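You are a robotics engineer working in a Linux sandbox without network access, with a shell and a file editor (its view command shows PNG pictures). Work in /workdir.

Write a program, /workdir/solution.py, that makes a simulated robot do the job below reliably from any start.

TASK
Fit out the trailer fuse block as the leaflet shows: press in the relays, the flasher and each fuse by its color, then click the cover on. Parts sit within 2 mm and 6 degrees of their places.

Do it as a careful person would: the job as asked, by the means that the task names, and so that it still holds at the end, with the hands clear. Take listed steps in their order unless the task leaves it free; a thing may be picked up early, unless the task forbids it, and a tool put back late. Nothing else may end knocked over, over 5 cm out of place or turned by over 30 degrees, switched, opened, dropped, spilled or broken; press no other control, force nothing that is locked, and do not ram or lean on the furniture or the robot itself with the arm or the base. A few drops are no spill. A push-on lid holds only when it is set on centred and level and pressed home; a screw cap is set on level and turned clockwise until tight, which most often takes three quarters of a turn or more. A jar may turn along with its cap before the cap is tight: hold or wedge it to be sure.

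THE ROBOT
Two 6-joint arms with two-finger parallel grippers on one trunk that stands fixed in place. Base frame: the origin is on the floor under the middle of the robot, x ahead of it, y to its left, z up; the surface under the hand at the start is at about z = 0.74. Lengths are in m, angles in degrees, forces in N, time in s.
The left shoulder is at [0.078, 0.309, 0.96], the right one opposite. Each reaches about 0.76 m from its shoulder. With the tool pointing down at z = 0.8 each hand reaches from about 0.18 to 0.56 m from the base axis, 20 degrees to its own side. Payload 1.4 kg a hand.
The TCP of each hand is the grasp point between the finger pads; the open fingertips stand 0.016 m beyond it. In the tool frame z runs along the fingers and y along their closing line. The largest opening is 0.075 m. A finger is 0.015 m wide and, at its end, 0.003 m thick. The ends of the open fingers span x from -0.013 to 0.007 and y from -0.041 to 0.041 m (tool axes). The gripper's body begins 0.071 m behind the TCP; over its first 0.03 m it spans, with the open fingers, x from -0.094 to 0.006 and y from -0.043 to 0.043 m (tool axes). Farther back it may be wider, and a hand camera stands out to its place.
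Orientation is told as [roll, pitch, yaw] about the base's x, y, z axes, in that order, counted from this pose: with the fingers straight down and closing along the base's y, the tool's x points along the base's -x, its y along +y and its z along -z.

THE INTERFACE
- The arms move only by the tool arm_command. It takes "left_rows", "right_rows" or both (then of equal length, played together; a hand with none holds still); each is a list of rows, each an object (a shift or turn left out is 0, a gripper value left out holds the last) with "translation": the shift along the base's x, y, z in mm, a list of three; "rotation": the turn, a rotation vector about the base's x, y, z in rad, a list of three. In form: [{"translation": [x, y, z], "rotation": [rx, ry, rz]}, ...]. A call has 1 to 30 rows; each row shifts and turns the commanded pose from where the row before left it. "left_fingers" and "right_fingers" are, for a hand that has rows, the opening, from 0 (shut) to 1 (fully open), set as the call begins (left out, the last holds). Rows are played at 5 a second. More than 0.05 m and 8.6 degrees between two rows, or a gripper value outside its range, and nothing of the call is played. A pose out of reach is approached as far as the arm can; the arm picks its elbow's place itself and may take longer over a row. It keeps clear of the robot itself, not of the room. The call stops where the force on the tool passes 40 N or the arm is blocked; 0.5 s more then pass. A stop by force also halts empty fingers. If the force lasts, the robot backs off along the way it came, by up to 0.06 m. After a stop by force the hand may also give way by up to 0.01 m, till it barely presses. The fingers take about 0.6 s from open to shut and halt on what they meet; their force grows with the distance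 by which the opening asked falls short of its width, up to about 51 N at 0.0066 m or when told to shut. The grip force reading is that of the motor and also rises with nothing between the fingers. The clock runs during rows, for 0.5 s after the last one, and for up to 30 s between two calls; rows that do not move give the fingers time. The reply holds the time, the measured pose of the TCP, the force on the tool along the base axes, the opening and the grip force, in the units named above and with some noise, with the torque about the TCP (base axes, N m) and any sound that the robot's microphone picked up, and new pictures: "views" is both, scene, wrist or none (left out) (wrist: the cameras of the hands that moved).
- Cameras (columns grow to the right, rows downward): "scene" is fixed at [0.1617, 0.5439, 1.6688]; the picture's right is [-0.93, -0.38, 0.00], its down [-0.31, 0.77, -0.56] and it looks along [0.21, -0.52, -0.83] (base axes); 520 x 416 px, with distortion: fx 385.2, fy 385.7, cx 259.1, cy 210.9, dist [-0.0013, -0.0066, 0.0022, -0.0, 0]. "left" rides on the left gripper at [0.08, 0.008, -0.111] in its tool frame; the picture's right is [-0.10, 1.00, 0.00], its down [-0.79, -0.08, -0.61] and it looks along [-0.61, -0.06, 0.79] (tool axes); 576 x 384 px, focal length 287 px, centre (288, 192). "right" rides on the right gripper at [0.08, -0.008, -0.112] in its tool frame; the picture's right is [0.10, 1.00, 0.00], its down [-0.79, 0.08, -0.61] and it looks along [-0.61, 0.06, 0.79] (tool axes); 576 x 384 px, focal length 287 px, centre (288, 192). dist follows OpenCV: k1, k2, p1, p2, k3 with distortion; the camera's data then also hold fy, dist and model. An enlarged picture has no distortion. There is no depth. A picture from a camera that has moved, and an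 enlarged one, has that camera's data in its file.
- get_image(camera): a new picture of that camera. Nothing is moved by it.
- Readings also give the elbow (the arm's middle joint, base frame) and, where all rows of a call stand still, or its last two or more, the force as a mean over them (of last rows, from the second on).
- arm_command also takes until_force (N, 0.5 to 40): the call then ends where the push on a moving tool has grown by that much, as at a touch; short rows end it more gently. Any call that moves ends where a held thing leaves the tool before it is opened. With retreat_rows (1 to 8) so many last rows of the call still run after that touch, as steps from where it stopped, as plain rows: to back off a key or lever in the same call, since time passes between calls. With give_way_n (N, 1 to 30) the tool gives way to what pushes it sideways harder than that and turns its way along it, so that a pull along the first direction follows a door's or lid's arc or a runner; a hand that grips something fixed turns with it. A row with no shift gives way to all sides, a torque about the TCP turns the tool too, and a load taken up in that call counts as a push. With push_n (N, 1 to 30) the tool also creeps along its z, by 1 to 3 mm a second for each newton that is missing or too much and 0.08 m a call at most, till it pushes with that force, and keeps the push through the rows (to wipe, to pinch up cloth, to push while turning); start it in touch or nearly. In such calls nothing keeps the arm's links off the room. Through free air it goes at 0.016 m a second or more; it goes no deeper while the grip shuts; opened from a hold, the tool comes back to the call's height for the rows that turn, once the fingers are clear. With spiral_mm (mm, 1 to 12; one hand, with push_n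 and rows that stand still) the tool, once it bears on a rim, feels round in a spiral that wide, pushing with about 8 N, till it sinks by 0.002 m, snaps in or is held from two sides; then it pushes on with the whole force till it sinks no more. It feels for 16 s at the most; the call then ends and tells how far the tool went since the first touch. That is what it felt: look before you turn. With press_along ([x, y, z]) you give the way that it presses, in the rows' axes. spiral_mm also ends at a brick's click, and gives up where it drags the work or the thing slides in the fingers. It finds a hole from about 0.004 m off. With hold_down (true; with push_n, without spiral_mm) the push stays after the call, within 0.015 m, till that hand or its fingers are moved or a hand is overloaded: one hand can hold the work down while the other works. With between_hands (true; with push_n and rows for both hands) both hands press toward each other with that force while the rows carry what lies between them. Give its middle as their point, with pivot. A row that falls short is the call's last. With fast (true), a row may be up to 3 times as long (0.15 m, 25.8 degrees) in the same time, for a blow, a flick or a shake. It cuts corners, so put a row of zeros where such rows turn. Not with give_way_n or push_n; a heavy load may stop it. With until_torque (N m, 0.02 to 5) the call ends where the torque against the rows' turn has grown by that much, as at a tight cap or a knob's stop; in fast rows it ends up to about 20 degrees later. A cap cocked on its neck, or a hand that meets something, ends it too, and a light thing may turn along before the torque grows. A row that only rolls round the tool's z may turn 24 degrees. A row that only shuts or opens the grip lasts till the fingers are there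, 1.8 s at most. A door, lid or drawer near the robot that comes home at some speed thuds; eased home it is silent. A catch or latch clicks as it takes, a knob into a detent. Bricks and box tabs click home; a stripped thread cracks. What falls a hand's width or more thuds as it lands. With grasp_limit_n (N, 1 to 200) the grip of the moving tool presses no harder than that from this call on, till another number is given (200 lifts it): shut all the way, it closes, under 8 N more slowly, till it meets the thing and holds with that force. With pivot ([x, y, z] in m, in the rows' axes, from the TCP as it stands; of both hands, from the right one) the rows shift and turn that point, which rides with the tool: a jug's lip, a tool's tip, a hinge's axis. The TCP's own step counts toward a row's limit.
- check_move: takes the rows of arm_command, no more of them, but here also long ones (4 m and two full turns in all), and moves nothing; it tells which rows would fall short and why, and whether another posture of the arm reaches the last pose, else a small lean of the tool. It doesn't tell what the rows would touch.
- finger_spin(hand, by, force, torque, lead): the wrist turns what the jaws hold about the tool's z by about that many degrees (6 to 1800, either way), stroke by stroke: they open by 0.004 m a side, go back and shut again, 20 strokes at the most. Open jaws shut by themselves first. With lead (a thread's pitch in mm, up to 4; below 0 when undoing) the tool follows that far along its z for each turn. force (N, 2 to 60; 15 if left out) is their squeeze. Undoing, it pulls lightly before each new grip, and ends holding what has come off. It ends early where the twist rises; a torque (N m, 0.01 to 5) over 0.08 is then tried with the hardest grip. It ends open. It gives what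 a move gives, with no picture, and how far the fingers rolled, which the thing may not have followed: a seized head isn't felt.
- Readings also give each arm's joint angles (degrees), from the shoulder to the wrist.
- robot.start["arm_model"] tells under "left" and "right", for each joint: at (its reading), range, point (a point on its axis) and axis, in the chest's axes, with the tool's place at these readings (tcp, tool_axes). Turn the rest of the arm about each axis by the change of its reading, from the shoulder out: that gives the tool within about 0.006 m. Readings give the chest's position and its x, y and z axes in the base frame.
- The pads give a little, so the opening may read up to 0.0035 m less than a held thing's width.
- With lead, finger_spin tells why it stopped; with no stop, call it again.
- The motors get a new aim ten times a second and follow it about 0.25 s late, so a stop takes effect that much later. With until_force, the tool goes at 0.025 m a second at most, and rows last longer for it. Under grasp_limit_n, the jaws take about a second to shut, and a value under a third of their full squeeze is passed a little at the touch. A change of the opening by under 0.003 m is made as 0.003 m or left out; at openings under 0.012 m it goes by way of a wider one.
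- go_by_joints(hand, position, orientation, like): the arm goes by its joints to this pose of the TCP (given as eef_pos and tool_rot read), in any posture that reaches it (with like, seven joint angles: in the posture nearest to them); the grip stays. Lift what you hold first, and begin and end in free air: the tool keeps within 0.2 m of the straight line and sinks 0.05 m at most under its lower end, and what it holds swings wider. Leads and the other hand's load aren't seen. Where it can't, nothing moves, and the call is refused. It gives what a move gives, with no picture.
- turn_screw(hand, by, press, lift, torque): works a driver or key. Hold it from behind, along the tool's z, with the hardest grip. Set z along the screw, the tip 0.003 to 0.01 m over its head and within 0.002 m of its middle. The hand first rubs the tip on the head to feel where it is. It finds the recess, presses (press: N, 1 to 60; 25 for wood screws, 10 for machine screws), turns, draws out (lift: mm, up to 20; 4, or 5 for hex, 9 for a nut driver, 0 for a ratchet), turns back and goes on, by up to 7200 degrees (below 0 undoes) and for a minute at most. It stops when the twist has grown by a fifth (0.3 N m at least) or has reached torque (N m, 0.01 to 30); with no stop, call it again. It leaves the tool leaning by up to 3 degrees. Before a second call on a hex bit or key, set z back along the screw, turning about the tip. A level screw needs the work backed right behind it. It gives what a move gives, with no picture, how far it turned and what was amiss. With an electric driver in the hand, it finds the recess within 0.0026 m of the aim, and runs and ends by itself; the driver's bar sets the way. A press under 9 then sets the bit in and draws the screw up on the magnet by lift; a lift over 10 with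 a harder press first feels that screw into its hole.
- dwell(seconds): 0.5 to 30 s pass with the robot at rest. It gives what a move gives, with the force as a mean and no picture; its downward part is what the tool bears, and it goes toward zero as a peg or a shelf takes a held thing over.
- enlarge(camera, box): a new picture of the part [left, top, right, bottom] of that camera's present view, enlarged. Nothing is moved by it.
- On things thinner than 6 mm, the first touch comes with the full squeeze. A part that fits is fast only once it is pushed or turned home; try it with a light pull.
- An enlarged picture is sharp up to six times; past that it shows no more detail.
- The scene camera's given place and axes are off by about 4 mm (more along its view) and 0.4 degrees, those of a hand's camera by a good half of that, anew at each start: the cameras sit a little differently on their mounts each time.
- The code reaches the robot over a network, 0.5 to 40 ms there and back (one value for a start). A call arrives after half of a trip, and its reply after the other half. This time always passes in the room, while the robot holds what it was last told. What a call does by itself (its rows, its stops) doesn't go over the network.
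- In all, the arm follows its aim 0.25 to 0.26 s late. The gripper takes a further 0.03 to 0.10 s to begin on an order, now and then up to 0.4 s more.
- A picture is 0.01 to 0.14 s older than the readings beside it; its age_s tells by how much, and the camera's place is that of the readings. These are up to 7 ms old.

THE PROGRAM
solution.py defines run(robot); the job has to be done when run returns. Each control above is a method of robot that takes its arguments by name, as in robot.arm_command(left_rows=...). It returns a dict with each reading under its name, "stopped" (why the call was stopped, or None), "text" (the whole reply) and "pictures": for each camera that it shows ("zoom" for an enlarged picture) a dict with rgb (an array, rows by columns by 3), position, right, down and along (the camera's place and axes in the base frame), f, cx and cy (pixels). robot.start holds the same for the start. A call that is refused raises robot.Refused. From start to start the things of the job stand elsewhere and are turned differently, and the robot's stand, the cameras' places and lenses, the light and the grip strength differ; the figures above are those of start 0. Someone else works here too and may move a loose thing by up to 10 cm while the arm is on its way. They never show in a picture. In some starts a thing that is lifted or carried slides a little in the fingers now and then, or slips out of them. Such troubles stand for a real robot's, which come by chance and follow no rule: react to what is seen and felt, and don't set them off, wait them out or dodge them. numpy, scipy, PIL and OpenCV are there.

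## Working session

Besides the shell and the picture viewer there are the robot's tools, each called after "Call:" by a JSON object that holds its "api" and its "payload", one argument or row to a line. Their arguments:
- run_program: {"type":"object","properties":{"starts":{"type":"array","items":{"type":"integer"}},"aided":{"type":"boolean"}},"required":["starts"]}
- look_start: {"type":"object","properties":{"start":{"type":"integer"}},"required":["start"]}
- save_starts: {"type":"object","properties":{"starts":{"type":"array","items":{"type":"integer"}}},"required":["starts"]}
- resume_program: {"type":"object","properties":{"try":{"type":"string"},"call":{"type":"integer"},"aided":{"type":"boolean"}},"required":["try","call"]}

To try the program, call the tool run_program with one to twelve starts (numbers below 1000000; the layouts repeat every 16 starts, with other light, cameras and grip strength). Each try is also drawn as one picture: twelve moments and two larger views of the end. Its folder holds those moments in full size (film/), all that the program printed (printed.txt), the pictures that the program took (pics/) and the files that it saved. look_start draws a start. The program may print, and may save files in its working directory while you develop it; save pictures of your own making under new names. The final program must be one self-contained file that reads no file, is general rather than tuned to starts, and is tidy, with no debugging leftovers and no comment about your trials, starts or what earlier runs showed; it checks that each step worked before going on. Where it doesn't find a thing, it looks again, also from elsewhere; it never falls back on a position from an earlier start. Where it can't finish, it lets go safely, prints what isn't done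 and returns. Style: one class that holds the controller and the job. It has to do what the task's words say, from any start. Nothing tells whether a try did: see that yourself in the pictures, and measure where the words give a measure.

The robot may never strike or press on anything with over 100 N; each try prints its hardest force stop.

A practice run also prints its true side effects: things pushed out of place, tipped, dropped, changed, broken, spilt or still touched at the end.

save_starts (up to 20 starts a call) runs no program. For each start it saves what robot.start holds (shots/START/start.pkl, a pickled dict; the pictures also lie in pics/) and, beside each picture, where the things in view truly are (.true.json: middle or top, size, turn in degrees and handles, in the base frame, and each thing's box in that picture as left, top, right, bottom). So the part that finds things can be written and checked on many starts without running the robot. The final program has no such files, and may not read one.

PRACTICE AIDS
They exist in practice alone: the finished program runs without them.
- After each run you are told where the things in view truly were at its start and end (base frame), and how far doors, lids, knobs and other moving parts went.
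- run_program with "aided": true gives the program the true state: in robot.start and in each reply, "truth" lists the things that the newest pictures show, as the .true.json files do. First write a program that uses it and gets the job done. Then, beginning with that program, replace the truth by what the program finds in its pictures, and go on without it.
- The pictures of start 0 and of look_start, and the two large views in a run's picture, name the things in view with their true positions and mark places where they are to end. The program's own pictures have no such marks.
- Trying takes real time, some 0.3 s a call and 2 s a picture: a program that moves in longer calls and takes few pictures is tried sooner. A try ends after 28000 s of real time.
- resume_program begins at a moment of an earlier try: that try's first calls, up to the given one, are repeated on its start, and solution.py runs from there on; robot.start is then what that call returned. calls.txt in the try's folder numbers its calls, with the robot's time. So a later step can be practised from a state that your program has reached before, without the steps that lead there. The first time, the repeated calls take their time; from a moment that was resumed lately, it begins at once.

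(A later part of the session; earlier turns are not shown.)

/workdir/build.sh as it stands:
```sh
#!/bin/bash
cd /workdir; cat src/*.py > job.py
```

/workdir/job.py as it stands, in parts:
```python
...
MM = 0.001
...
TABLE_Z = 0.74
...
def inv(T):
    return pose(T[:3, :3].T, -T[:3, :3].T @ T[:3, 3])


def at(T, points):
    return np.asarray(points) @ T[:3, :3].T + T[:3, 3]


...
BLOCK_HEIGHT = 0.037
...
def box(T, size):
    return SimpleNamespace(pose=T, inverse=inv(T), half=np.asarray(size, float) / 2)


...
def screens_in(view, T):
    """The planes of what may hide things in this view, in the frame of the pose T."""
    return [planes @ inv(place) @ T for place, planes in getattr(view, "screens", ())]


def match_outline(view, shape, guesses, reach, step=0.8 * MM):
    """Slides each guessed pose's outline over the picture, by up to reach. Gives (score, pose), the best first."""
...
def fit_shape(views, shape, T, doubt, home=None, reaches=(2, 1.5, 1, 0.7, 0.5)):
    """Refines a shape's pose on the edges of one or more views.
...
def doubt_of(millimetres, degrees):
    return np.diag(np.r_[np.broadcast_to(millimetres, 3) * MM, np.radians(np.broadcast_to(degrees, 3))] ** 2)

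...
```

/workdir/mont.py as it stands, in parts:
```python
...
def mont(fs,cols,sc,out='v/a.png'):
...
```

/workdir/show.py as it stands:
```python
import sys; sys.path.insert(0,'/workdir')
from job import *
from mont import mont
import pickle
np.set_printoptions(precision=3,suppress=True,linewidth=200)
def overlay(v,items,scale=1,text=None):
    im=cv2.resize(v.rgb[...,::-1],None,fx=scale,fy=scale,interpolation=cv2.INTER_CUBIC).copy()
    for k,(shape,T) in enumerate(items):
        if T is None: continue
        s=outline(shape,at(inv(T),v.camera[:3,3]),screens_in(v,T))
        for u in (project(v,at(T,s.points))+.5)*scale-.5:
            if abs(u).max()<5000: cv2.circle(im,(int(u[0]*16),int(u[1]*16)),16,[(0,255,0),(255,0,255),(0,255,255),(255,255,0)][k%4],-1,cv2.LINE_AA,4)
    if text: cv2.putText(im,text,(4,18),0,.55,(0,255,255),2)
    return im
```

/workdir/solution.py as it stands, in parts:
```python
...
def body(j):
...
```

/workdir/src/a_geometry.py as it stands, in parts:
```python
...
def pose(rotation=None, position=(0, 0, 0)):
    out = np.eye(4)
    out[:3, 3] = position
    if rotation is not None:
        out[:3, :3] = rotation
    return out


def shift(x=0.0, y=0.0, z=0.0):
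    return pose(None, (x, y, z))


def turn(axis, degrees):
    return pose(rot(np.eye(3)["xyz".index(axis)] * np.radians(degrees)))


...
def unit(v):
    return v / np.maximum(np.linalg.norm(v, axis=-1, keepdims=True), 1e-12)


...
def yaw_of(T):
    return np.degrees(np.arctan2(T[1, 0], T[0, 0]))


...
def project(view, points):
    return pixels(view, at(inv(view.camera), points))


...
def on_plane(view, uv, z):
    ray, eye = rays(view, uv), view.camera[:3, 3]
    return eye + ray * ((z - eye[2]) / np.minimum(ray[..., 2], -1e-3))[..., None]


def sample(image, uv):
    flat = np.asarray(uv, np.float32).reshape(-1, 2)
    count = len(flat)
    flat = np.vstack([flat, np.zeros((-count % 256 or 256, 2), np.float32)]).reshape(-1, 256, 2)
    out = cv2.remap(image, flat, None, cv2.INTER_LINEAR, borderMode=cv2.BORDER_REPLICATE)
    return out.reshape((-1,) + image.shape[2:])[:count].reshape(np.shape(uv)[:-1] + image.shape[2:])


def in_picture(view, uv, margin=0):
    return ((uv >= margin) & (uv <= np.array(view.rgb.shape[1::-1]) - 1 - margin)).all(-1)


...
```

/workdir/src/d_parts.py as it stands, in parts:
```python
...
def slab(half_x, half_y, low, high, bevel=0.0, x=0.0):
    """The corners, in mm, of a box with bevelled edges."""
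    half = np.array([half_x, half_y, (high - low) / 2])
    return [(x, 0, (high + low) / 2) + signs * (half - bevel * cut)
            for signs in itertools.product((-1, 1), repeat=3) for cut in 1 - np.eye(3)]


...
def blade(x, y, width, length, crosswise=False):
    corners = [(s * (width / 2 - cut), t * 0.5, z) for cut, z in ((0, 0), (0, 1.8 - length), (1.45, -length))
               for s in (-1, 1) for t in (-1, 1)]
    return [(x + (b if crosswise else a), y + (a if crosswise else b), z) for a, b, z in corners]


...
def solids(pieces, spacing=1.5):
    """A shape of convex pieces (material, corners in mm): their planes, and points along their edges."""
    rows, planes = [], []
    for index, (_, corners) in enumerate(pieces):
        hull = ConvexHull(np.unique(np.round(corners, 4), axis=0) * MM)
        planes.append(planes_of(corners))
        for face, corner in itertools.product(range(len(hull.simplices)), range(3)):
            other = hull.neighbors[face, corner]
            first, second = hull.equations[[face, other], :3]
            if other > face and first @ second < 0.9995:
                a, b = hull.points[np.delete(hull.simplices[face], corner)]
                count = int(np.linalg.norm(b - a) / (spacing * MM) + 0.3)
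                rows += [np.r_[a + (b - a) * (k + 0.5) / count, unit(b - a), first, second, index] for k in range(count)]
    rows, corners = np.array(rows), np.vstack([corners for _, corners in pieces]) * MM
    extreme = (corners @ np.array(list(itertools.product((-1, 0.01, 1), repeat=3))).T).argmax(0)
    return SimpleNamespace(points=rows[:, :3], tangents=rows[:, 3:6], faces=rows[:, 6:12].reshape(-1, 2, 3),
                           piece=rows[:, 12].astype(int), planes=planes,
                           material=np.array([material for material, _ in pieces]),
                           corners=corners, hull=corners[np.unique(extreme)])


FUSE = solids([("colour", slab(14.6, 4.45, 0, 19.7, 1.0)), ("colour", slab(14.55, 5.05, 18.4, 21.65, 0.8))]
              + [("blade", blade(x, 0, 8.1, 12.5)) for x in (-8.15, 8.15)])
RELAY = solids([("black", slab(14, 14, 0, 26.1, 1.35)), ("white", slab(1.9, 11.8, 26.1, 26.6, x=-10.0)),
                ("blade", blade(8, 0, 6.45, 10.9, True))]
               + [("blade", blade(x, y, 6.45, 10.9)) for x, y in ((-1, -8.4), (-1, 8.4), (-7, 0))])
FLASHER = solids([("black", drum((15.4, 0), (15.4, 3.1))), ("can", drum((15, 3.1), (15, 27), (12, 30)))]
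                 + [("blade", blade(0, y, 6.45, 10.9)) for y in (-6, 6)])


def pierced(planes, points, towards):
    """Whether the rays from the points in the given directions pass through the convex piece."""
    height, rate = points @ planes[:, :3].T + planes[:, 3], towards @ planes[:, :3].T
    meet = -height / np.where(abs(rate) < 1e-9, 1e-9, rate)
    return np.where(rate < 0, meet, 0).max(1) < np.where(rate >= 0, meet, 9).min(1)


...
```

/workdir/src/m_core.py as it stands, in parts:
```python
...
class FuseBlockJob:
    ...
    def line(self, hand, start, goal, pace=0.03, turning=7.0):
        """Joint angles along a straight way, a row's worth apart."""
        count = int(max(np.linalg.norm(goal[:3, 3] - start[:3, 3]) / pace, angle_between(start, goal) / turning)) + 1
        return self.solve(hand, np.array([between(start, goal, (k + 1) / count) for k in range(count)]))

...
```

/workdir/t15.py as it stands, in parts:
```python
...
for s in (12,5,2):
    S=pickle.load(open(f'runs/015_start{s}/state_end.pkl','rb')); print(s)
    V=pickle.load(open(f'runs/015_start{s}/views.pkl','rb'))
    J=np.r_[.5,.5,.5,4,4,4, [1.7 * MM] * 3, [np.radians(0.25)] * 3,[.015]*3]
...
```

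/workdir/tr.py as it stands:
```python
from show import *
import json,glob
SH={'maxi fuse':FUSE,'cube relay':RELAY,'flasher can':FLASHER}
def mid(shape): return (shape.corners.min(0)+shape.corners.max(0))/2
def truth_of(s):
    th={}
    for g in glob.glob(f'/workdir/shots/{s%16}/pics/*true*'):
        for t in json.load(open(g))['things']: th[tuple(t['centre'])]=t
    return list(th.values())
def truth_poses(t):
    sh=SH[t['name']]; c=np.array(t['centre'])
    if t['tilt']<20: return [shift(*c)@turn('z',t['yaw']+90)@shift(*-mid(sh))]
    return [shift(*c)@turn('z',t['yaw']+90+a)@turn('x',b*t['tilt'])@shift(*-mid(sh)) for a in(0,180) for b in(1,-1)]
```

```bash
cd /workdir; cat > t17.py <<'E'
from tr import *
import matplotlib; matplotlib.use('Agg'); import matplotlib.pyplot as plt
fig,ax=plt.subplots(1,2,figsize=(16,8))
Z=[]
for d in sorted(glob.glob('runs/017_*')):
    V=[v for v in pickle.load(open(d+'/views.pkl','rb')) if v.who=='body']; S=pickle.load(open(d+'/state_end.pkl','rb')); B=S['block']
    for v in V:
        if hasattr(v,'about'): continue
        g=at(B,np.mgrid[-.2:.07:.01,-.42:.42:.01,-.037:0:1].reshape(3,-1).T); uv=project(v,g); ok=in_picture(v,uv)&(uv[:,1]<150)
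        rgb=cv2.GaussianBlur(v.rgb.astype(np.float32),(0,0),1)
        tab=np.median(sample(rgb,uv[ok]),axis=0)
        def add(P,c,s):
            uv=project(v,P); ok=in_picture(v,uv,3)&(uv[:,1]<150)
            if ok.any():
                n=sample(rgb,uv[ok])/tab; h=cv2.cvtColor(n[None].astype(np.float32),cv2.COLOR_RGB2HSV)[0]
                ax[0].scatter((h[:,0]+30)%360-30,h[:,1],c=c,s=s); ax[1].scatter(h[:,2],h[:,1],c=c,s=s)
        add(np.array([t['centre'] for t in truth_of(int(d.split('start')[1])) if t['name']=='maxi fuse' ])+[0,0,.004],'b',8)
        add(at(B,np.array([[-.123+a,y,-.019] for y in np.arange(.12,.3,.038) for a in(-.016,.016)]))+[0,.0,0],'r',3)
        add(g[::97],'g',2)
    print(d,tab.round())
ax[0].grid(); ax[1].grid(); plt.tight_layout(); plt.savefig('v/a.png',dpi=80)
E
python3 t17.py
```

```text
Traceback (most recent call last):
  File "/workdir/t17.py", line 2, in <module>
    import matplotlib; matplotlib.use('Agg'); import matplotlib.pyplot as plt
    ^^^^^^^^^^^^^^^^^
ModuleNotFoundError: No module named 'matplotlib'
```

View /workdir/v/a.png

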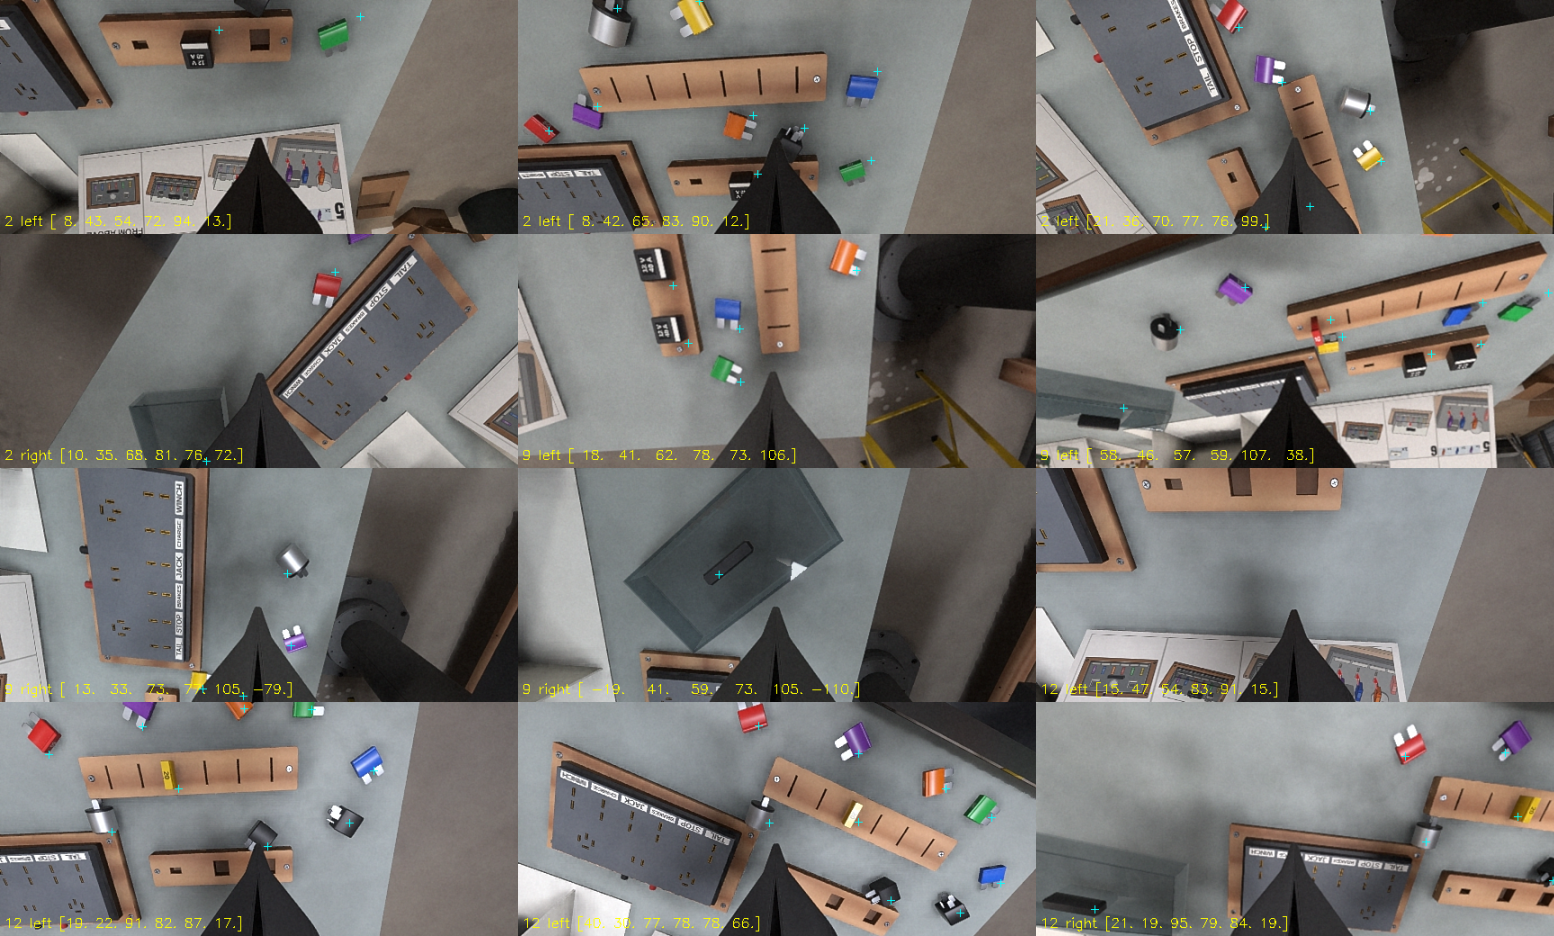

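```bash
cd /workdir; cat > t17.py <<'E'
from tr import *
im=np.full((420,1100,3),255,np.uint8)
for h in range(-30,330,15): cv2.line(im,(int((h+30)*3),0),(int((h+30)*3),400),(220,220,220)); cv2.putText(im,str(h),(int((h+30)*3),415),0,.35,(0,0,0))
for s in range(11): cv2.line(im,(0,400-40*s),(1100,400-40*s),(220,220,220))
for d in sorted(glob.glob('runs/017_*')):
    V=[v for v in pickle.load(open(d+'/views.pkl','rb')) if v.who=='body']; S=pickle.load(open(d+'/state_end.pkl','rb')); B=S['block']; tabs=[]
    for v in V:
        if hasattr(v,'about'): continue
        g=at(B,np.mgrid[-.2:.07:.01,-.42:.42:.01,-.037:0:1].reshape(3,-1).T); uv=project(v,g); ok=in_picture(v,uv)&(uv[:,1]<150)
        rgb=cv2.GaussianBlur(v.rgb.astype(np.float32),(0,0),1)
        c=sample(rgb,uv[ok]); tab=np.median(c,axis=0); tabs.append(v.hand[0]+'%d/%.2f/%.2f'%(tab[1],tab[0]/tab[1],tab[2]/tab[1]))
        def add(P,c,s):
            uv=project(v,P); ok=in_picture(v,uv,3)&(uv[:,1]<150)
            if ok.any():
                n=sample(rgb,uv[ok])/tab; h=cv2.cvtColor(n[None].astype(np.float32),cv2.COLOR_RGB2HSV)[0]
                for a,b,_ in h: cv2.circle(im,(int((a+30)%360*3),int(400-400*b)),s,c,-1)
        add(np.array([t['centre'] for t in truth_of(int(d.split('start')[1])) if t['name']=='maxi fuse' ])+[0,0,.004],(255,0,0),2)
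        add(at(B,np.array([[-.13+a,y,-.019] for y in np.arange(.12,.3,.038) for a in(-.016,.016)]))+[0,.0,0],(0,0,255),1)
        add(g[::97],(0,160,0),1)
    if d[-1] in '247': print(d,*tabs)
cv2.imwrite('v/a.png',im)
E
python3 t17.py
```

```text
runs/017_start32 r148/1.00/1.00 r155/1.00/0.94 l157/1.07/0.93 r149/1.01/0.98 l157/1.05/0.92 r125/0.97/1.00 r160/0.96/1.00 r110/0.98/1.07 l137/1.01/0.95 r180/0.98/0.99 r151/0.97/1.01 r152/1.02/0.97
runs/017_start34 r158/0.93/1.01 r128/0.98/1.01 l141/1.07/1.00 l125/1.11/0.89 r141/0.94/1.06 l134/1.06/0.94 r117/0.94/0.99 r141/0.96/1.07 r171/0.97/1.00 l172/1.00/0.97 r127/0.93/1.03
runs/017_start37 r139/1.01/0.97 r118/1.03/0.93 l111/1.14/0.89 l140/1.13/0.89 r110/0.97/0.99 r126/1.00/0.97 l140/1.02/0.97 r147/0.99/0.98 l130/1.06/0.91 r107/1.01/1.02
runs/017_start44 r147/0.98/1.04 l130/1.01/1.00 l136/1.03/0.99 r138/0.98/1.04 l133/1.05/1.04 r140/0.98/1.04 l145/0.96/1.03 r112/0.98/1.12 l138/0.98/0.96
runs/017_start47 r141/1.06/0.94 r142/1.06/0.91 l171/1.07/0.88 l175/1.04/0.94 r129/1.08/0.92 r126/1.06/0.91 r165/1.04/0.95 r116/1.05/1.01 r123/1.13/0.93 l189/1.00/0.97 r95/1.01/0.95 r133/1.06/0.91
```

View /workdir/v/a.png

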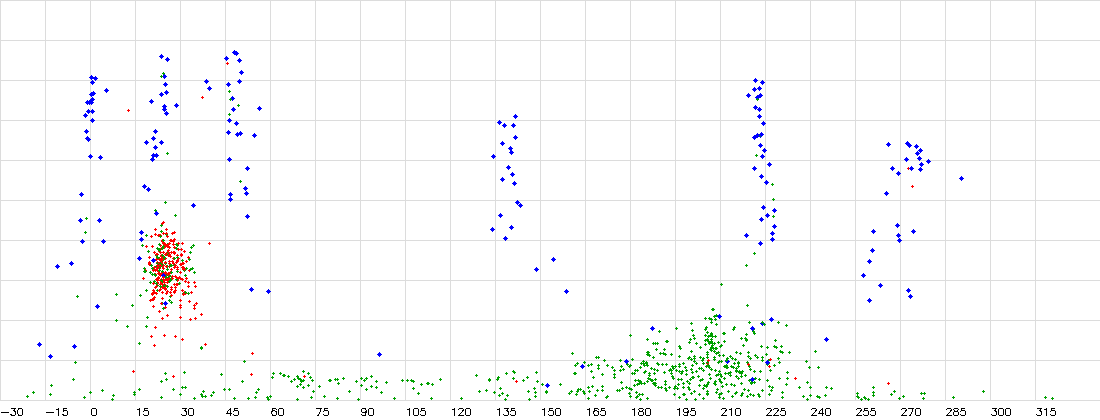

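```bash
cd /workdir; cat > t18.py <<'E'
from tr import *
ims=[]
for name in('flasher can','cube relay'):
  for d in sorted(glob.glob('runs/017_*')):
    V=[v for v in pickle.load(open(d+'/views.pkl','rb')) if hasattr(v,'about') and v.about['name']==name]
    for v in V[:2 if name[0]=='c' else 1]:
        u=project(v,np.array(v.about['centre'])).astype(int); u=np.clip(u,110,[466,274])
        im=v.rgb[u[1]-110:u[1]+110,u[0]-110:u[0]+110,::-1].copy(); cv2.putText(im,d[-2:]+' t%d'%v.about['tilt'],(3,14),0,.5,(0,255,255)); ims.append(im)
mont(ims,9,.75)
E
python3 t18.py
```

```text
(no output)
```

View /workdir/v/a.png

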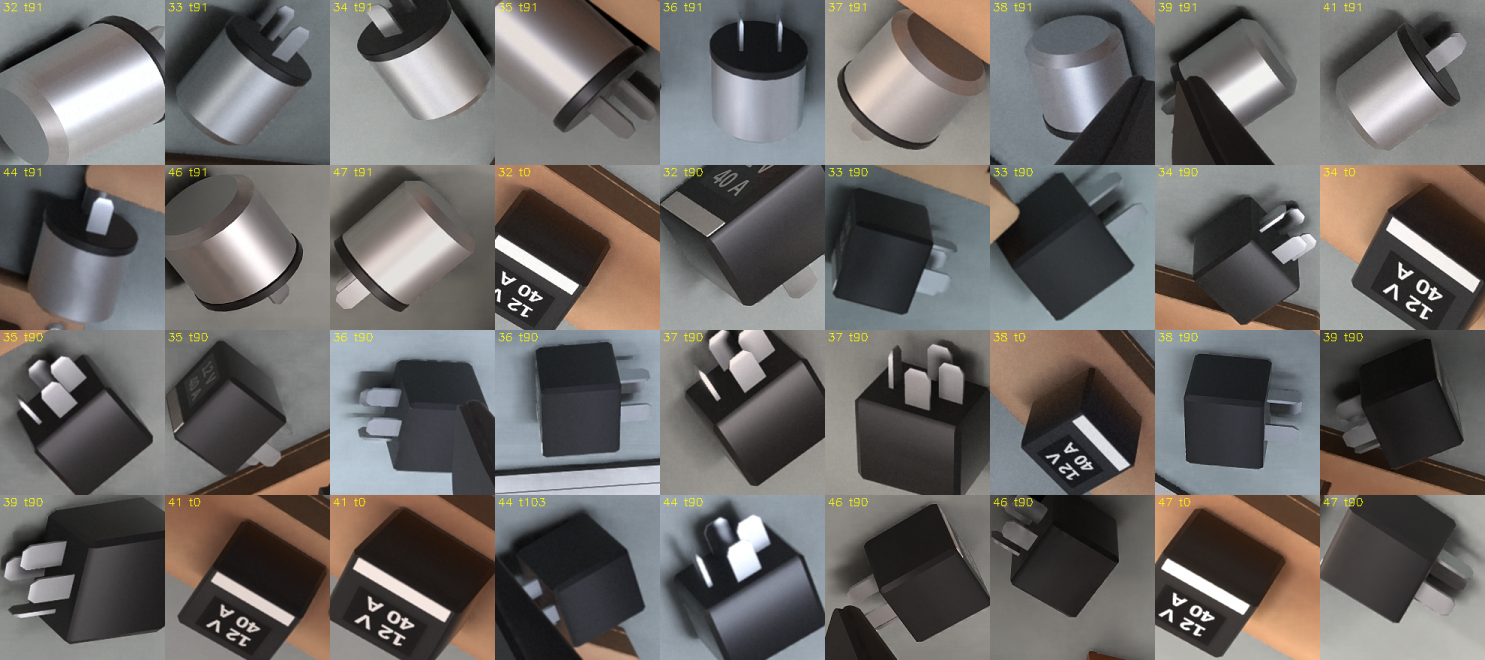

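```bash
cd /workdir; python3 - <<'E'
p='src/d_parts.py'; s=open(p).read()
s=s.replace('''                 + [("blade", blade(0, y, 6.45, 10.9)) for y in (-6, 6)])
''','''                 + [("blade", blade(0, y, 6.45, 10.9)) for y in (-6, 6)])
COVER = solids([("glass", slab(55.5, 108.5, 0, 54)), ("black", slab(6, 30, 54, 72, 1.0))], spacing=3)
''')
s=s.replace('''                           corners=corners, hull=corners[np.unique(extreme)])''','''                           corners=corners, hull=corners[np.unique(extreme)],
                           middle=np.array([0, 0, corners[:, 2].max() / 2]))''')
open(p,'w').write(s)
E
cat > src/f_bench.py <<'E'

# ---------------------------------------------------------------- reading the bench

HUES = {"red": 0, "orange": 23, "yellow": 48, "green": 136, "blue": 222, "purple": 272}
RACK_HEIGHT, CELL = 0.018, 0.002
CHART = np.mgrid[-0.3:0.2:CELL, -0.54:0.54:CELL, 0:1].transpose(1, 2, 3, 0)[:, :, 0] + [0, 0, RACK_HEIGHT - BLOCK_HEIGHT]


def disc(diameter):
    return cv2.getStructuringElement(cv2.MORPH_ELLIPSE, (int(diameter / CELL) | 1,) * 2)


def morph(mask, operation, diameter):
    return cv2.morphologyEx(mask.astype(np.uint8), operation, disc(diameter)) > 0


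def unhidden(view, points):
    """Whether points of the base frame are in the picture and not behind a screen."""
    towards = unit(view.camera[:3, 3] - points)
    seen = in_picture(view, project(view, points), 2)
    for planes in screens_in(view, np.eye(4)):
        seen[seen] = ~pierced(planes, points[seen], towards[seen])
    return seen


def colours(rgb, white):
    """Hue, saturation and value, with the table's top as white."""
    return np.moveaxis(cv2.cvtColor((rgb / white).astype(np.float32), cv2.COLOR_RGB2HSV), -1, 0)


def has_hue(hue, saturation, name, least):
    off = abs((hue - HUES[name] + 180) % 360 - 180)
    return (off < (12 if HUES[name] < 90 else 24)) & (saturation > least + 0.14 * (name == "orange"))


def chart_view(view, block):
    """The bench as seen from above, cell by cell, with the steepness of the view on each cell."""
    points = at(block, CHART)
    seen = morph(unhidden(view, points.reshape(-1, 3)).reshape(points.shape[:2]), cv2.MORPH_ERODE, 0.016)
    steep = seen * unit(view.camera[:3, 3] - points)[..., 2]
    rgb = sample(cv2.GaussianBlur(view.rgb.astype(np.float32), (0, 0), 0.8), project(view, points)) + 3
    near = rgb[(steep > 0.5) & (abs(CHART[..., 0] + 0.065) < 0.14) & (abs(CHART[..., 1]) < 0.43) & ~ON_BOARD]
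    if len(near) < 500:
        return None
    near = near[near[:, 1] >= np.percentile(near[:, 1], 30)]
    warmth = near[:, 0] / near[:, 1]
    white = np.median(near[warmth <= np.median(warmth)], axis=0)
    hue, saturation, value = colours(rgb, white)
    return SimpleNamespace(steep=steep, white=white, hue=hue, saturation=saturation, value=value,
                           wood=(abs(hue - 25) < 12) & (saturation > 0.27) & (saturation < 0.58) & (value > 0.72),
                           bare=(saturation < 0.09) & (value > 0.55) & (value < 1.25))


ON_BOARD = (abs(CHART[..., 0]) < 0.074) & (abs(CHART[..., 1]) < 0.128)


def blobs(mask, smallest, largest):
    """The cells of each patch of the mask whose area, in square mm, lies between the bounds."""
    count, labels, stats, _ = cv2.connectedComponentsWithStats(mask.astype(np.uint8))
    return [labels == k for k in range(1, count) if smallest < stats[k, 4] * (CELL / MM) ** 2 < largest]


def spots(seen):
    """Places on the chart that may be a part: (its colour or None, the place)."""
    zone = (seen.steep > 0.55) & (CHART[..., 0] < 0.14)
    found, tinted = [], (seen.saturation > 0.27) & (seen.value > 0.15)
    for name in HUES:
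        mask = zone & has_hue(seen.hue, seen.saturation, name, 0.45) & (seen.value > (0.75 if name == "orange" else 0.3))
        found += [(name, CHART[cells].mean(0)) for cells in blobs(morph(mask, cv2.MORPH_CLOSE, 0.01), 70, 1600)]
    level = np.clip(np.log(seen.value + 0.05) * 60 + 128, 0, 255).astype(np.uint8)
    ground = cv2.medianBlur(np.where(tinted | (seen.steep == 0), np.uint8(128), level), 41)
    odd = zone & ~tinted & (abs(level.astype(int) - ground) > 16)
    odd = morph(morph(odd, cv2.MORPH_CLOSE, 0.01), cv2.MORPH_OPEN, 0.008)
    return found + [(None, CHART[cells].mean(0)) for cells in blobs(odd, 150, 3500)]


def find_racks(wood, block):
    racks = []
    for cells in blobs(morph(morph(wood & ~ON_BOARD, cv2.MORPH_OPEN, 0.006), cv2.MORPH_CLOSE, 0.034), 2500, 20000):
        middle, size, angle = cv2.minAreaRect(CHART[cells][:, :2].astype(np.float32))
        racks.append(box(block @ shift(*middle, RACK_HEIGHT / 2 - BLOCK_HEIGHT) @ turn("z", angle),
                         (size[0] + CELL, size[1] + CELL, RACK_HEIGHT)))
    return racks


def find_leaflet(paper, block):
    """The pose of the leaflet's foot: the straight front edge of the paper behind the racks."""
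    paper = morph(paper & (CHART[..., 0] > 0.04) & (abs(CHART[..., 1] - 0.24) < 0.2), cv2.MORPH_OPEN, 0.006)
    columns = np.flatnonzero(paper.sum(0) > 8)
    front = CHART[paper.argmax(0)[columns], columns]
    lines = [(x, slope) for x in np.arange(0.04, 0.2, 0.002) for slope in np.arange(-0.35, 0.35, 0.02)]
    votes = [(abs(front[:, 0] - x - slope * (front[:, 1] - 0.24)) < 0.004).sum() for x, slope in lines]
    if max(votes) < 40:
        return None
    x, slope = lines[np.argmax(votes)]
    return block @ shift(x, 0.24, -BLOCK_HEIGHT) @ turn("z", -np.degrees(np.arctan(slope)))


def attitudes(shape):
    """The ways in which a part can rest on a flat top, the usual ones first."""
    lying = [turn("x", 90) @ turn("z", spin) for spin in
             ((0, 90) if shape is FUSE else (0, 180, 90, 270) if shape is RELAY else range(0, 180, 30))]
    return [np.eye(4)] if shape is COVER else lying + [np.eye(4), turn("x", 180)]


def resting(shape, attitude, level):
    """The pose with this attitude whose middle lies over the origin and whose lowest point is at the level."""
    T = attitude @ shift(*-shape.middle)
    return shift(z=level - at(T, shape.corners)[:, 2].min()) @ T


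def along_ray(view, shape, T, height):
    """Moves a pose along the camera's ray through it until the shape's middle is at this height."""
    middle = at(T, shape.middle)
    return shift(*on_plane(view, project(view, middle), height) - middle) @ T


def in_frame(T, doubt):
    """A covariance along the base's axes, as one along the axes of T."""
    R = np.kron(np.eye(2), T[:3, :3])
    return R.T @ doubt @ R


def inside_colours(view, shape, T, white):
    """The colours that the picture has within the part's body."""
    top = 2 * shape.middle[2]
    spread = np.mgrid[-1:1:5j, -1:1:5j, -1:1:5j].reshape(3, -1).T
    points = at(T, shape.middle + spread * np.r_[0.55 * shape.corners.max(0)[:2], 0.3 * top])
    return colours(sample(view.rgb, project(view, points[unhidden(view, points)]))[None] + 3.0, white)[:, 0]


def looks_like(view, shape, colour, T, white):
    if shape is COVER:
        return True
    if not unhidden(view, at(T, [shape.middle]))[0]:
        return False
    hue, saturation, value = inside_colours(view, shape, T, white)
    if shape is FUSE:
        return has_hue(hue, saturation, colour, 0.3).mean() > 0.35
    return np.median(saturation) < 0.35 and (np.percentile(value, 35) < 0.55) == (shape is RELAY)


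def stripe_shown(view, T):
    """How much brighter a relay's head is at its stripe than at its other three sides, if the head is seen."""
    line = np.linspace([-10, -9, 26.6], [-10, 9, 26.6], 9) * MM
    points = [at(T @ turn("z", spin), line) for spin in (0, 90, 180, 270)]
    if T[:3, 2] @ unit(view.camera[:3, 3] - points[0][4]) < 0.2:
        return 0.0
    light = [np.percentile(sample(view.rgb, project(view, p[shown])).mean(1), 30) if shown.sum() > 3 else np.nan
             for p in points for shown in [unhidden(view, p)]]
    return float(np.clip(np.nan_to_num(np.log((light[0] + 10) / (np.fmax.reduce(light[1:]) + 10))), -1, 1))


def rate(view, shape, fit):
    """How well a fitted pose explains the picture."""
    if fit is None:
        return -1.0
    merit = (fit.hits - 0.2).sum() / np.sqrt(len(fit.hits) * (len(fit.hits) + 30)) / 0.8 - 0.004 * fit.strain
    return merit + (0.1 * stripe_shown(view, fit.pose) if shape is RELAY else 0)


def recognise(view, shape, point, levels, reach=0.016):
    """The best fit of a part that rests near a point of the picture on one of the levels, with its rating."""
    rests = [resting(shape, attitude, level) for attitude in attitudes(shape) for level in levels]
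    rests += [shift(z=level) for level in levels if level > TABLE_Z + 0.01 and shape is not COVER]
    found = []
    for rest in rests:
        height = at(rest, shape.middle)[2]
        place = shift(*on_plane(view, project(view, point), height)[:2])
        yaws = range(0, 180, 3) if shape is COVER else range(0, 360, 12)
        matches = match_outline(view, shape, [place @ turn("z", yaw) @ rest for yaw in yaws], reach,
                                (2.5 if shape is COVER else 0.8) * MM)
        found += [(score, along_ray(view, shape, T, height)) for score, T in matches[:3]]
    fits = []
    for _, T in sorted(found, key=lambda one: -one[0])[:7]:
        doubt = in_frame(T, doubt_of((4, 4, 2.5), (4, 4, 10)))
        fits.append(fit_shape([view], shape, T, doubt, reaches=(4, 2, 1.5, 1) if shape is COVER else (2, 1.5, 1, 0.6)))
    return max(((rate(view, shape, fit), fit) for fit in fits), key=lambda one: one[0])
E
./build.sh; cat > t19.py <<'E'
from tr import *
import time
ims=[]
for d in sorted(glob.glob('runs/017_*')):
    V=[v for v in pickle.load(open(d+'/views.pkl','rb')) if v.who=='body' and not hasattr(v,'about')]; S=pickle.load(open(d+'/state_end.pkl','rb')); B=S['block']
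    best=np.zeros(CHART.shape[:2]); wood=best>1; bare=best>1; paper=best>1; rgb=np.zeros(CHART.shape,np.uint8); SP=[]; t=time.time()
    for v in V:
        c=chart_view(v,B)
        if c is None: continue
        m=c.steep>best; best[m]=c.steep[m]; wood[m]=c.wood[m]; paper[m]=((c.value>1.15)&(c.saturation<.25))[m]; bare|=c.bare&(c.steep>.5)
        rgb[m]=(np.clip(sample(v.rgb,project(v,at(B,CHART)))/c.white*140,0,255))[m][:,::-1]
        SP+=spots(c)
    racks=find_racks(wood,B); L=find_leaflet(paper,B)
    px=lambda P:tuple(((at(inv(B),P)[1::-1]-CHART[0,0,1::-1])/CELL).round().astype(int))
    rgb[~bare]=rgb[~bare]*.8+[40,0,40]
    for r in racks: cv2.polylines(rgb,[np.array([px(at(r.pose,r.half*[a,b,1])) for a,b in((1,1),(1,-1),(-1,-1),(-1,1))])],True,(0,255,0))
    if L is not None: cv2.line(rgb,px(at(L,[0,-.2,0])),px(at(L,[0,.2,0])),(0,0,255))
    for n,P in SP: cv2.circle(rgb,px(at(B,P)),3,(0,255,255) if n is None else (255,255,255),1)
    T=[t for t in truth_of(int(d[-2:])) if 'leaf' not in t['name']]
    hit=[sum(np.linalg.norm(at(B,P)[:2]-t['centre'][:2])<(.035 if 'cov' in t['name'] else .022) and (n is None)!=('fuse'==t['name'][-4:]) for n,P in SP) for t in T]
    print(d[-2:],len(SP),hit,[((2*np.sort(r.half[:2])*1000).round(),(at(inv(B),r.pose[:3,3])[:2]*1000).round()) for r in racks],'%.1fs'%(time.time()-t))
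    ims.append(rgb)
mont(ims,3,1)
E
python3 t19.py | sed 's/array//g'
```

```text
32 128 [np.int64(5), np.int64(4), np.int64(4), np.int64(4), np.int64(3), np.int64(5), np.int64(4), np.int64(0), np.int64(3), np.int64(2)] [(([ 63., 258.]), ([-128.,  240.])), (([ 56., 196.]), ([ -5., 267.]))] 2.3s
33 118 [np.int64(4), np.int64(2), np.int64(5), np.int64(2), np.int64(3), np.int64(5), np.int64(3), np.int64(5), np.int64(5), np.int64(4)] [(([ 49., 192.]), ([-133.,  273.])), (([ 47., 192.]), ([-16., 267.]))] 1.9s
34 118 [np.int64(3), np.int64(3), np.int64(4), np.int64(5), np.int64(4), np.int64(5), np.int64(4), np.int64(4), np.int64(1), np.int64(4)] [(([ 48., 258.]), ([-137.,  240.])), (([ 47., 198.]), ([-18., 266.]))] 1.7s
35 115 [np.int64(5), np.int64(1), np.int64(2), np.int64(3), np.int64(3), np.int64(4), np.int64(4), np.int64(4), np.int64(5), np.int64(4)] [(([ 49., 252.]), ([-134.,  241.])), (([ 46., 192.]), ([-14., 265.])), (([ 58., 226.]), ([170., 136.]))] 1.5s
36 90 [np.int64(4), np.int64(2), np.int64(1), np.int64(1), np.int64(3), np.int64(3), np.int64(3), np.int64(3), np.int64(5), np.int64(3)] [(([ 50., 254.]), ([-136.,  240.])), (([ 46., 188.]), ([-16., 269.]))] 1.1s
37 107 [np.int64(2), np.int64(4), np.int64(4), np.int64(3), np.int64(2), np.int64(3), np.int64(4), np.int64(2), np.int64(0), np.int64(5)] [(([ 77., 255.]), ([-121.,  240.])), (([ 47., 191.]), ([-13., 266.]))] 1.4s
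38 148 [np.int64(4), np.int64(5), np.int64(4), np.int64(6), np.int64(5), np.int64(4), np.int64(4), np.int64(3), np.int64(1), np.int64(4)] [(([ 48., 250.]), ([-135.,  242.])), (([48., 88.]), ([-15., 215.])), (([46., 82.]), ([-16., 318.]))] 1.3s
39 112 [np.int64(2), np.int64(2), np.int64(4), np.int64(5), np.int64(3), np.int64(3), np.int64(3), np.int64(6), np.int64(4), np.int64(4)] [(([ 52., 256.]), ([-134.,  241.])), (([ 51., 193.]), ([-16., 265.]))] 1.4s
41 102 [np.int64(5), np.int64(2), np.int64(4), np.int64(1), np.int64(2), np.int64(5), np.int64(2), np.int64(2), np.int64(5), np.int64(2)] [(([ 48., 254.]), ([-133.,  240.])), (([ 52., 194.]), ([-12., 264.]))] 1.5s
44 98 [np.int64(2), np.int64(3), np.int64(2), np.int64(3), np.int64(3), np.int64(1), np.int64(4), np.int64(3), np.int64(3), np.int64(2)] [(([ 59., 260.]), ([-138.,  242.])), (([ 46., 104.]), ([-18., 217.]))] 1.2s
46 87 [np.int64(3), np.int64(2), np.int64(1), np.int64(3), np.int64(4), np.int64(2), np.int64(4), np.int64(3), np.int64(3), np.int64(2)] [(([ 50., 260.]), ([-137.,  245.])), (([ 53., 201.]), ([-17., 267.]))] 1.1s
47 98 [np.int64(1), np.int64(2), np.int64(5), np.int64(4), np.int64(3), np.int64(3), np.int64(2), np.int64(1), np.int64(4), np.int64(4)] [(([ 54., 255.]), ([-133.,  240.])), (([ 58., 201.]), ([-14., 263.]))] 1.5s
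```

View /workdir/v/a.png

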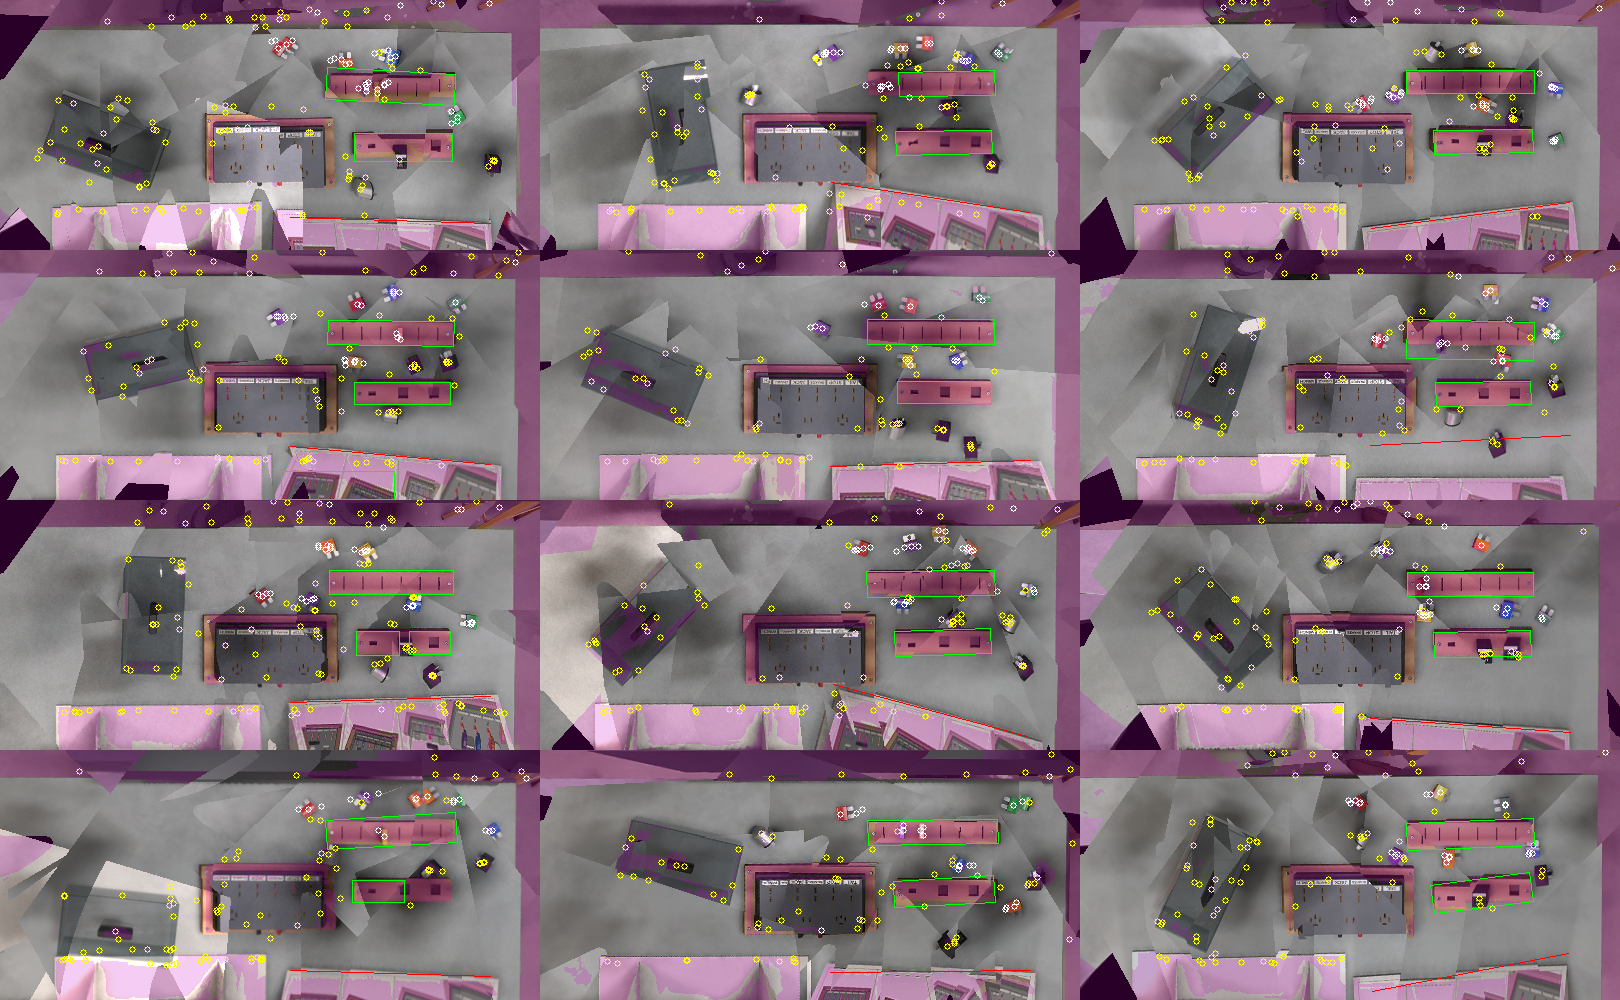

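```bash
cd /workdir; cat > t20.py <<'E'
from tr import *
import time,sys
ims=[]; names=sys.argv[1].split(',')
for d in sorted(glob.glob('runs/017_*')):
    A=[v for v in pickle.load(open(d+'/views.pkl','rb')) if v.who=='body']; S=pickle.load(open(d+'/state_end.pkl','rb')); B=S['block']; o=[]
    for v in A:
        if not hasattr(v,'about'):
            full=v; c=chart_view(v,B); continue
        t=v.about
        if t['name'].split()[-1] not in names: continue
        sh=SH.get(t['name'],COVER); P=np.array(t['centre'])+[.004,-.004,0]
        if sh is COVER: v=full
        r,f=recognise(v,sh,P,[TABLE_Z]+([TABLE_Z+RACK_HEIGHT] if t['tilt']<20 and sh is not COVER else []))
        if f is None: o.append('none'); continue
        e=(at(f.pose,mid(sh))-t['centre'])*1000
        if sh is COVER: ang=(yaw_of(f.pose)-90-t['yaw']+90)%180-90
        else: ang=min(np.degrees(np.arccos(np.clip(G[:3,2]@f.pose[:3,2],-1,1))) for G in truth_poses(t))
        ok=any(looks_like(v,sh,k,f.pose,c.white) for k in HUES)
        w=''
        if sh in(RELAY,FLASHER):
            oth=RELAY if sh is FLASHER else FLASHER; r2,f2=recognise(v,oth,P,[TABLE_Z]); w='/%.2f%s'%(r2,'!' if f2 and looks_like(v,oth,None,f2.pose,c.white) else '')
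        o.append('%.2f%s%s e%.0f,%.0f,%.0f a%.0f'%(r,'' if ok else 'X',w,*e,ang))
        if sh is COVER: ims.append(cv2.resize(overlay(v,[(sh,f.pose)],1,d[-2:]+' %.2f'%r)[:300],None,fx=.66,fy=.66))
        elif r<float(sys.argv[2]) or ang>8 or not ok:
            u=np.clip(project(v,P).astype(int),150,[426,234]); im=overlay(v,[(sh,f.pose)])[u[1]-150:u[1]+150,u[0]-150:u[0]+150].copy(); cv2.putText(im,d[-2:]+' '+o[-1],(3,14),0,.5,(0,255,255)); ims.append(cv2.resize(im,None,fx=.75,fy=.75))
    print(d[-2:],' | '.join(o))
mont(ims,4 if names==['cover'] else 7,1)
E
time python3 t20.py relay,can .55
```

```text
Traceback (most recent call last):
  File "/workdir/t20.py", line 20, in <module>
    if sh in(RELAY,FLASHER):
       ^^^^^^^^^^^^^^^^^^^^
ValueError: operands could not be broadcast together with shapes (648,3) (1040,3) 

real	0m4.954s
user	0m6.048s
sys	0m0.264s
```

View /workdir/v/a.png

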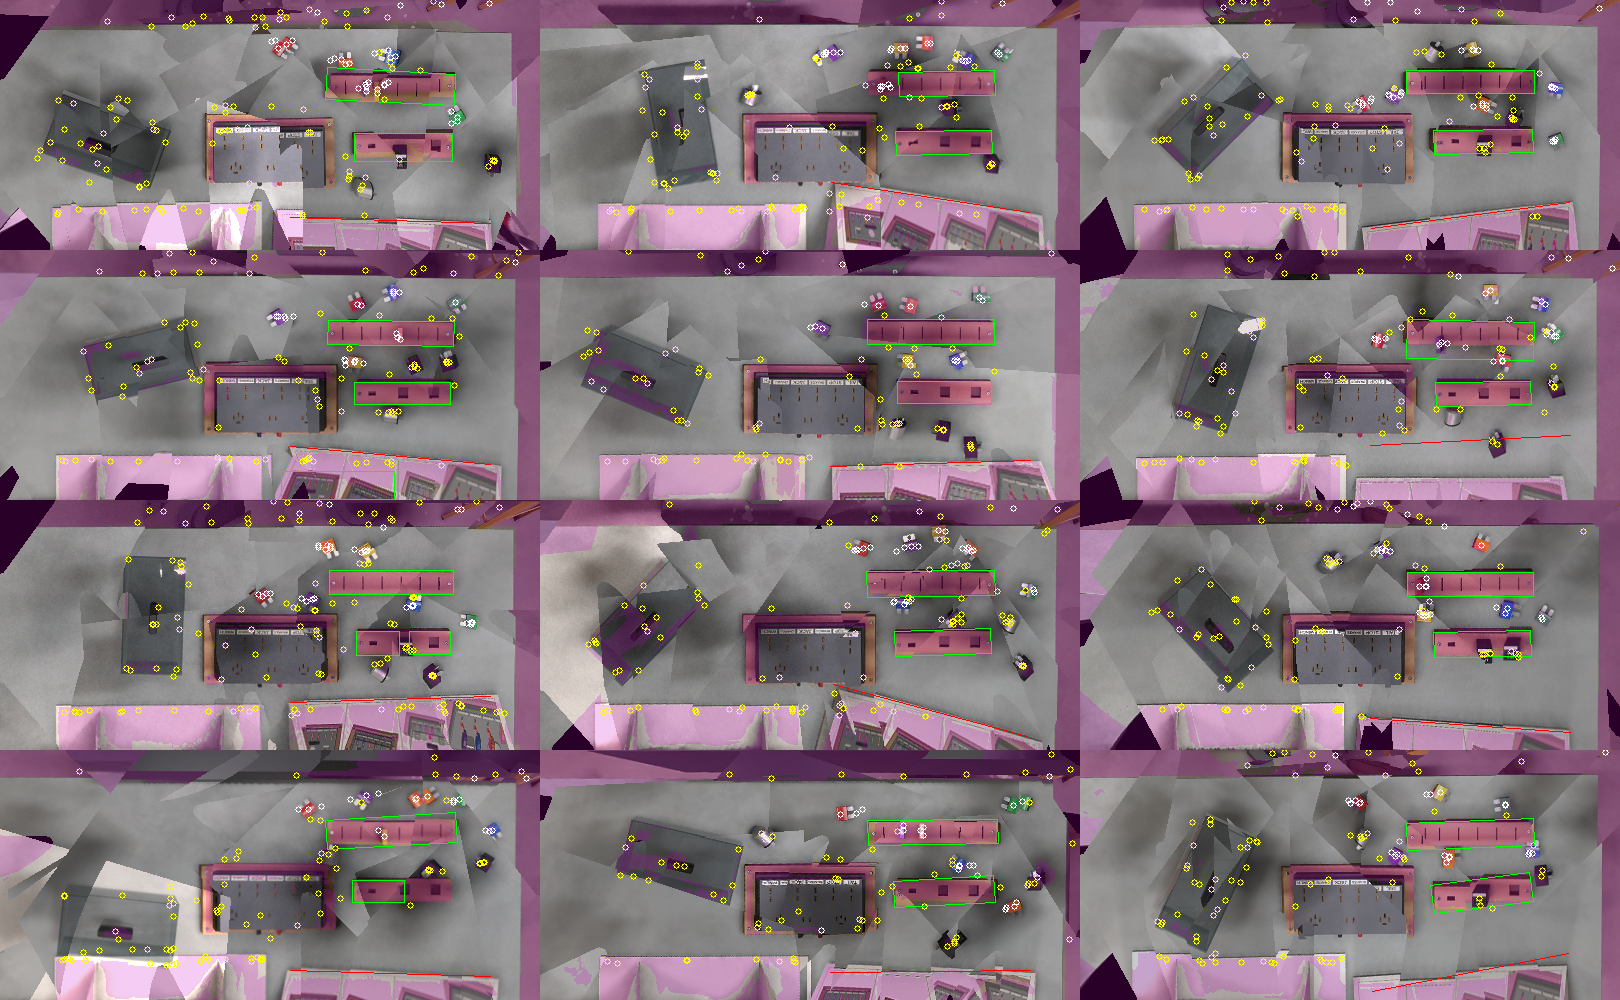

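```bash
cd /workdir; sed -i 's/if sh in(RELAY,FLASHER):/if sh is RELAY or sh is FLASHER:/' t20.py; time python3 t20.py relay,can .5
```

```text
32 0.73/0.23 e7,-7,4 a3 | 0.62/0.16 e-1,5,0 a3 | 0.73/0.16 e1,1,4 a87
33 0.51/0.12 e-4,-1,1 a81 | 0.60/0.11 e4,-3,-1 a1 | 0.56/0.08 e-1,3,-3 a2
34 0.62/0.07 e1,7,-2 a1 | 0.62/0.14 e-4,12,-3 a76 | 0.63/0.11 e-2,9,-5 a1
35 0.50/0.16 e0,-3,-1 a1 | 0.70/0.12 e-1,-4,-0 a1 | 0.45/0.23 e-5,-3,1 a76
36 0.74/0.08 e3,2,-2 a1 | 0.61/0.12 e-2,5,-4 a1 | 0.47X/0.06! e-3,5,-2 a89
37 0.56/0.17 e1,0,1 a82 | 0.59/0.19 e-3,4,-1 a1 | 0.80/0.16 e-2,4,-0 a0
38 0.66/0.08 e-1,6,1 a1 | 0.58/0.10 e-3,4,1 a79 | 0.64/0.21 e1,2,-3 a0
39 0.63/0.08 e0,-2,-1 a1 | 0.65/0.24 e4,-4,-0 a81 | 0.81/0.10 e-0,1,-0 a0
41 0.67/0.14 e-1,1,0 a87 | 0.75/0.27 e1,4,-1 a2 | 0.65/0.12 e1,2,-1 a2
44 0.59/0.08 e7,1,-5 a1 | 0.46/0.01 e1,1,-0 a87 | 0.58/0.14 e3,4,-4 a2
46 0.63/0.14 e2,2,-1 a1 | 0.76/0.14 e2,-3,-1 a88 | 0.67/0.08 e-12,5,-4 a1
47 0.66/0.14 e3,-5,-0 a87 | 0.84/0.24 e2,-6,1 a2 | 0.68/0.13 e-4,-3,-3 a2
real	1m6.668s
user	1m22.343s
sys	0m0.516s
```

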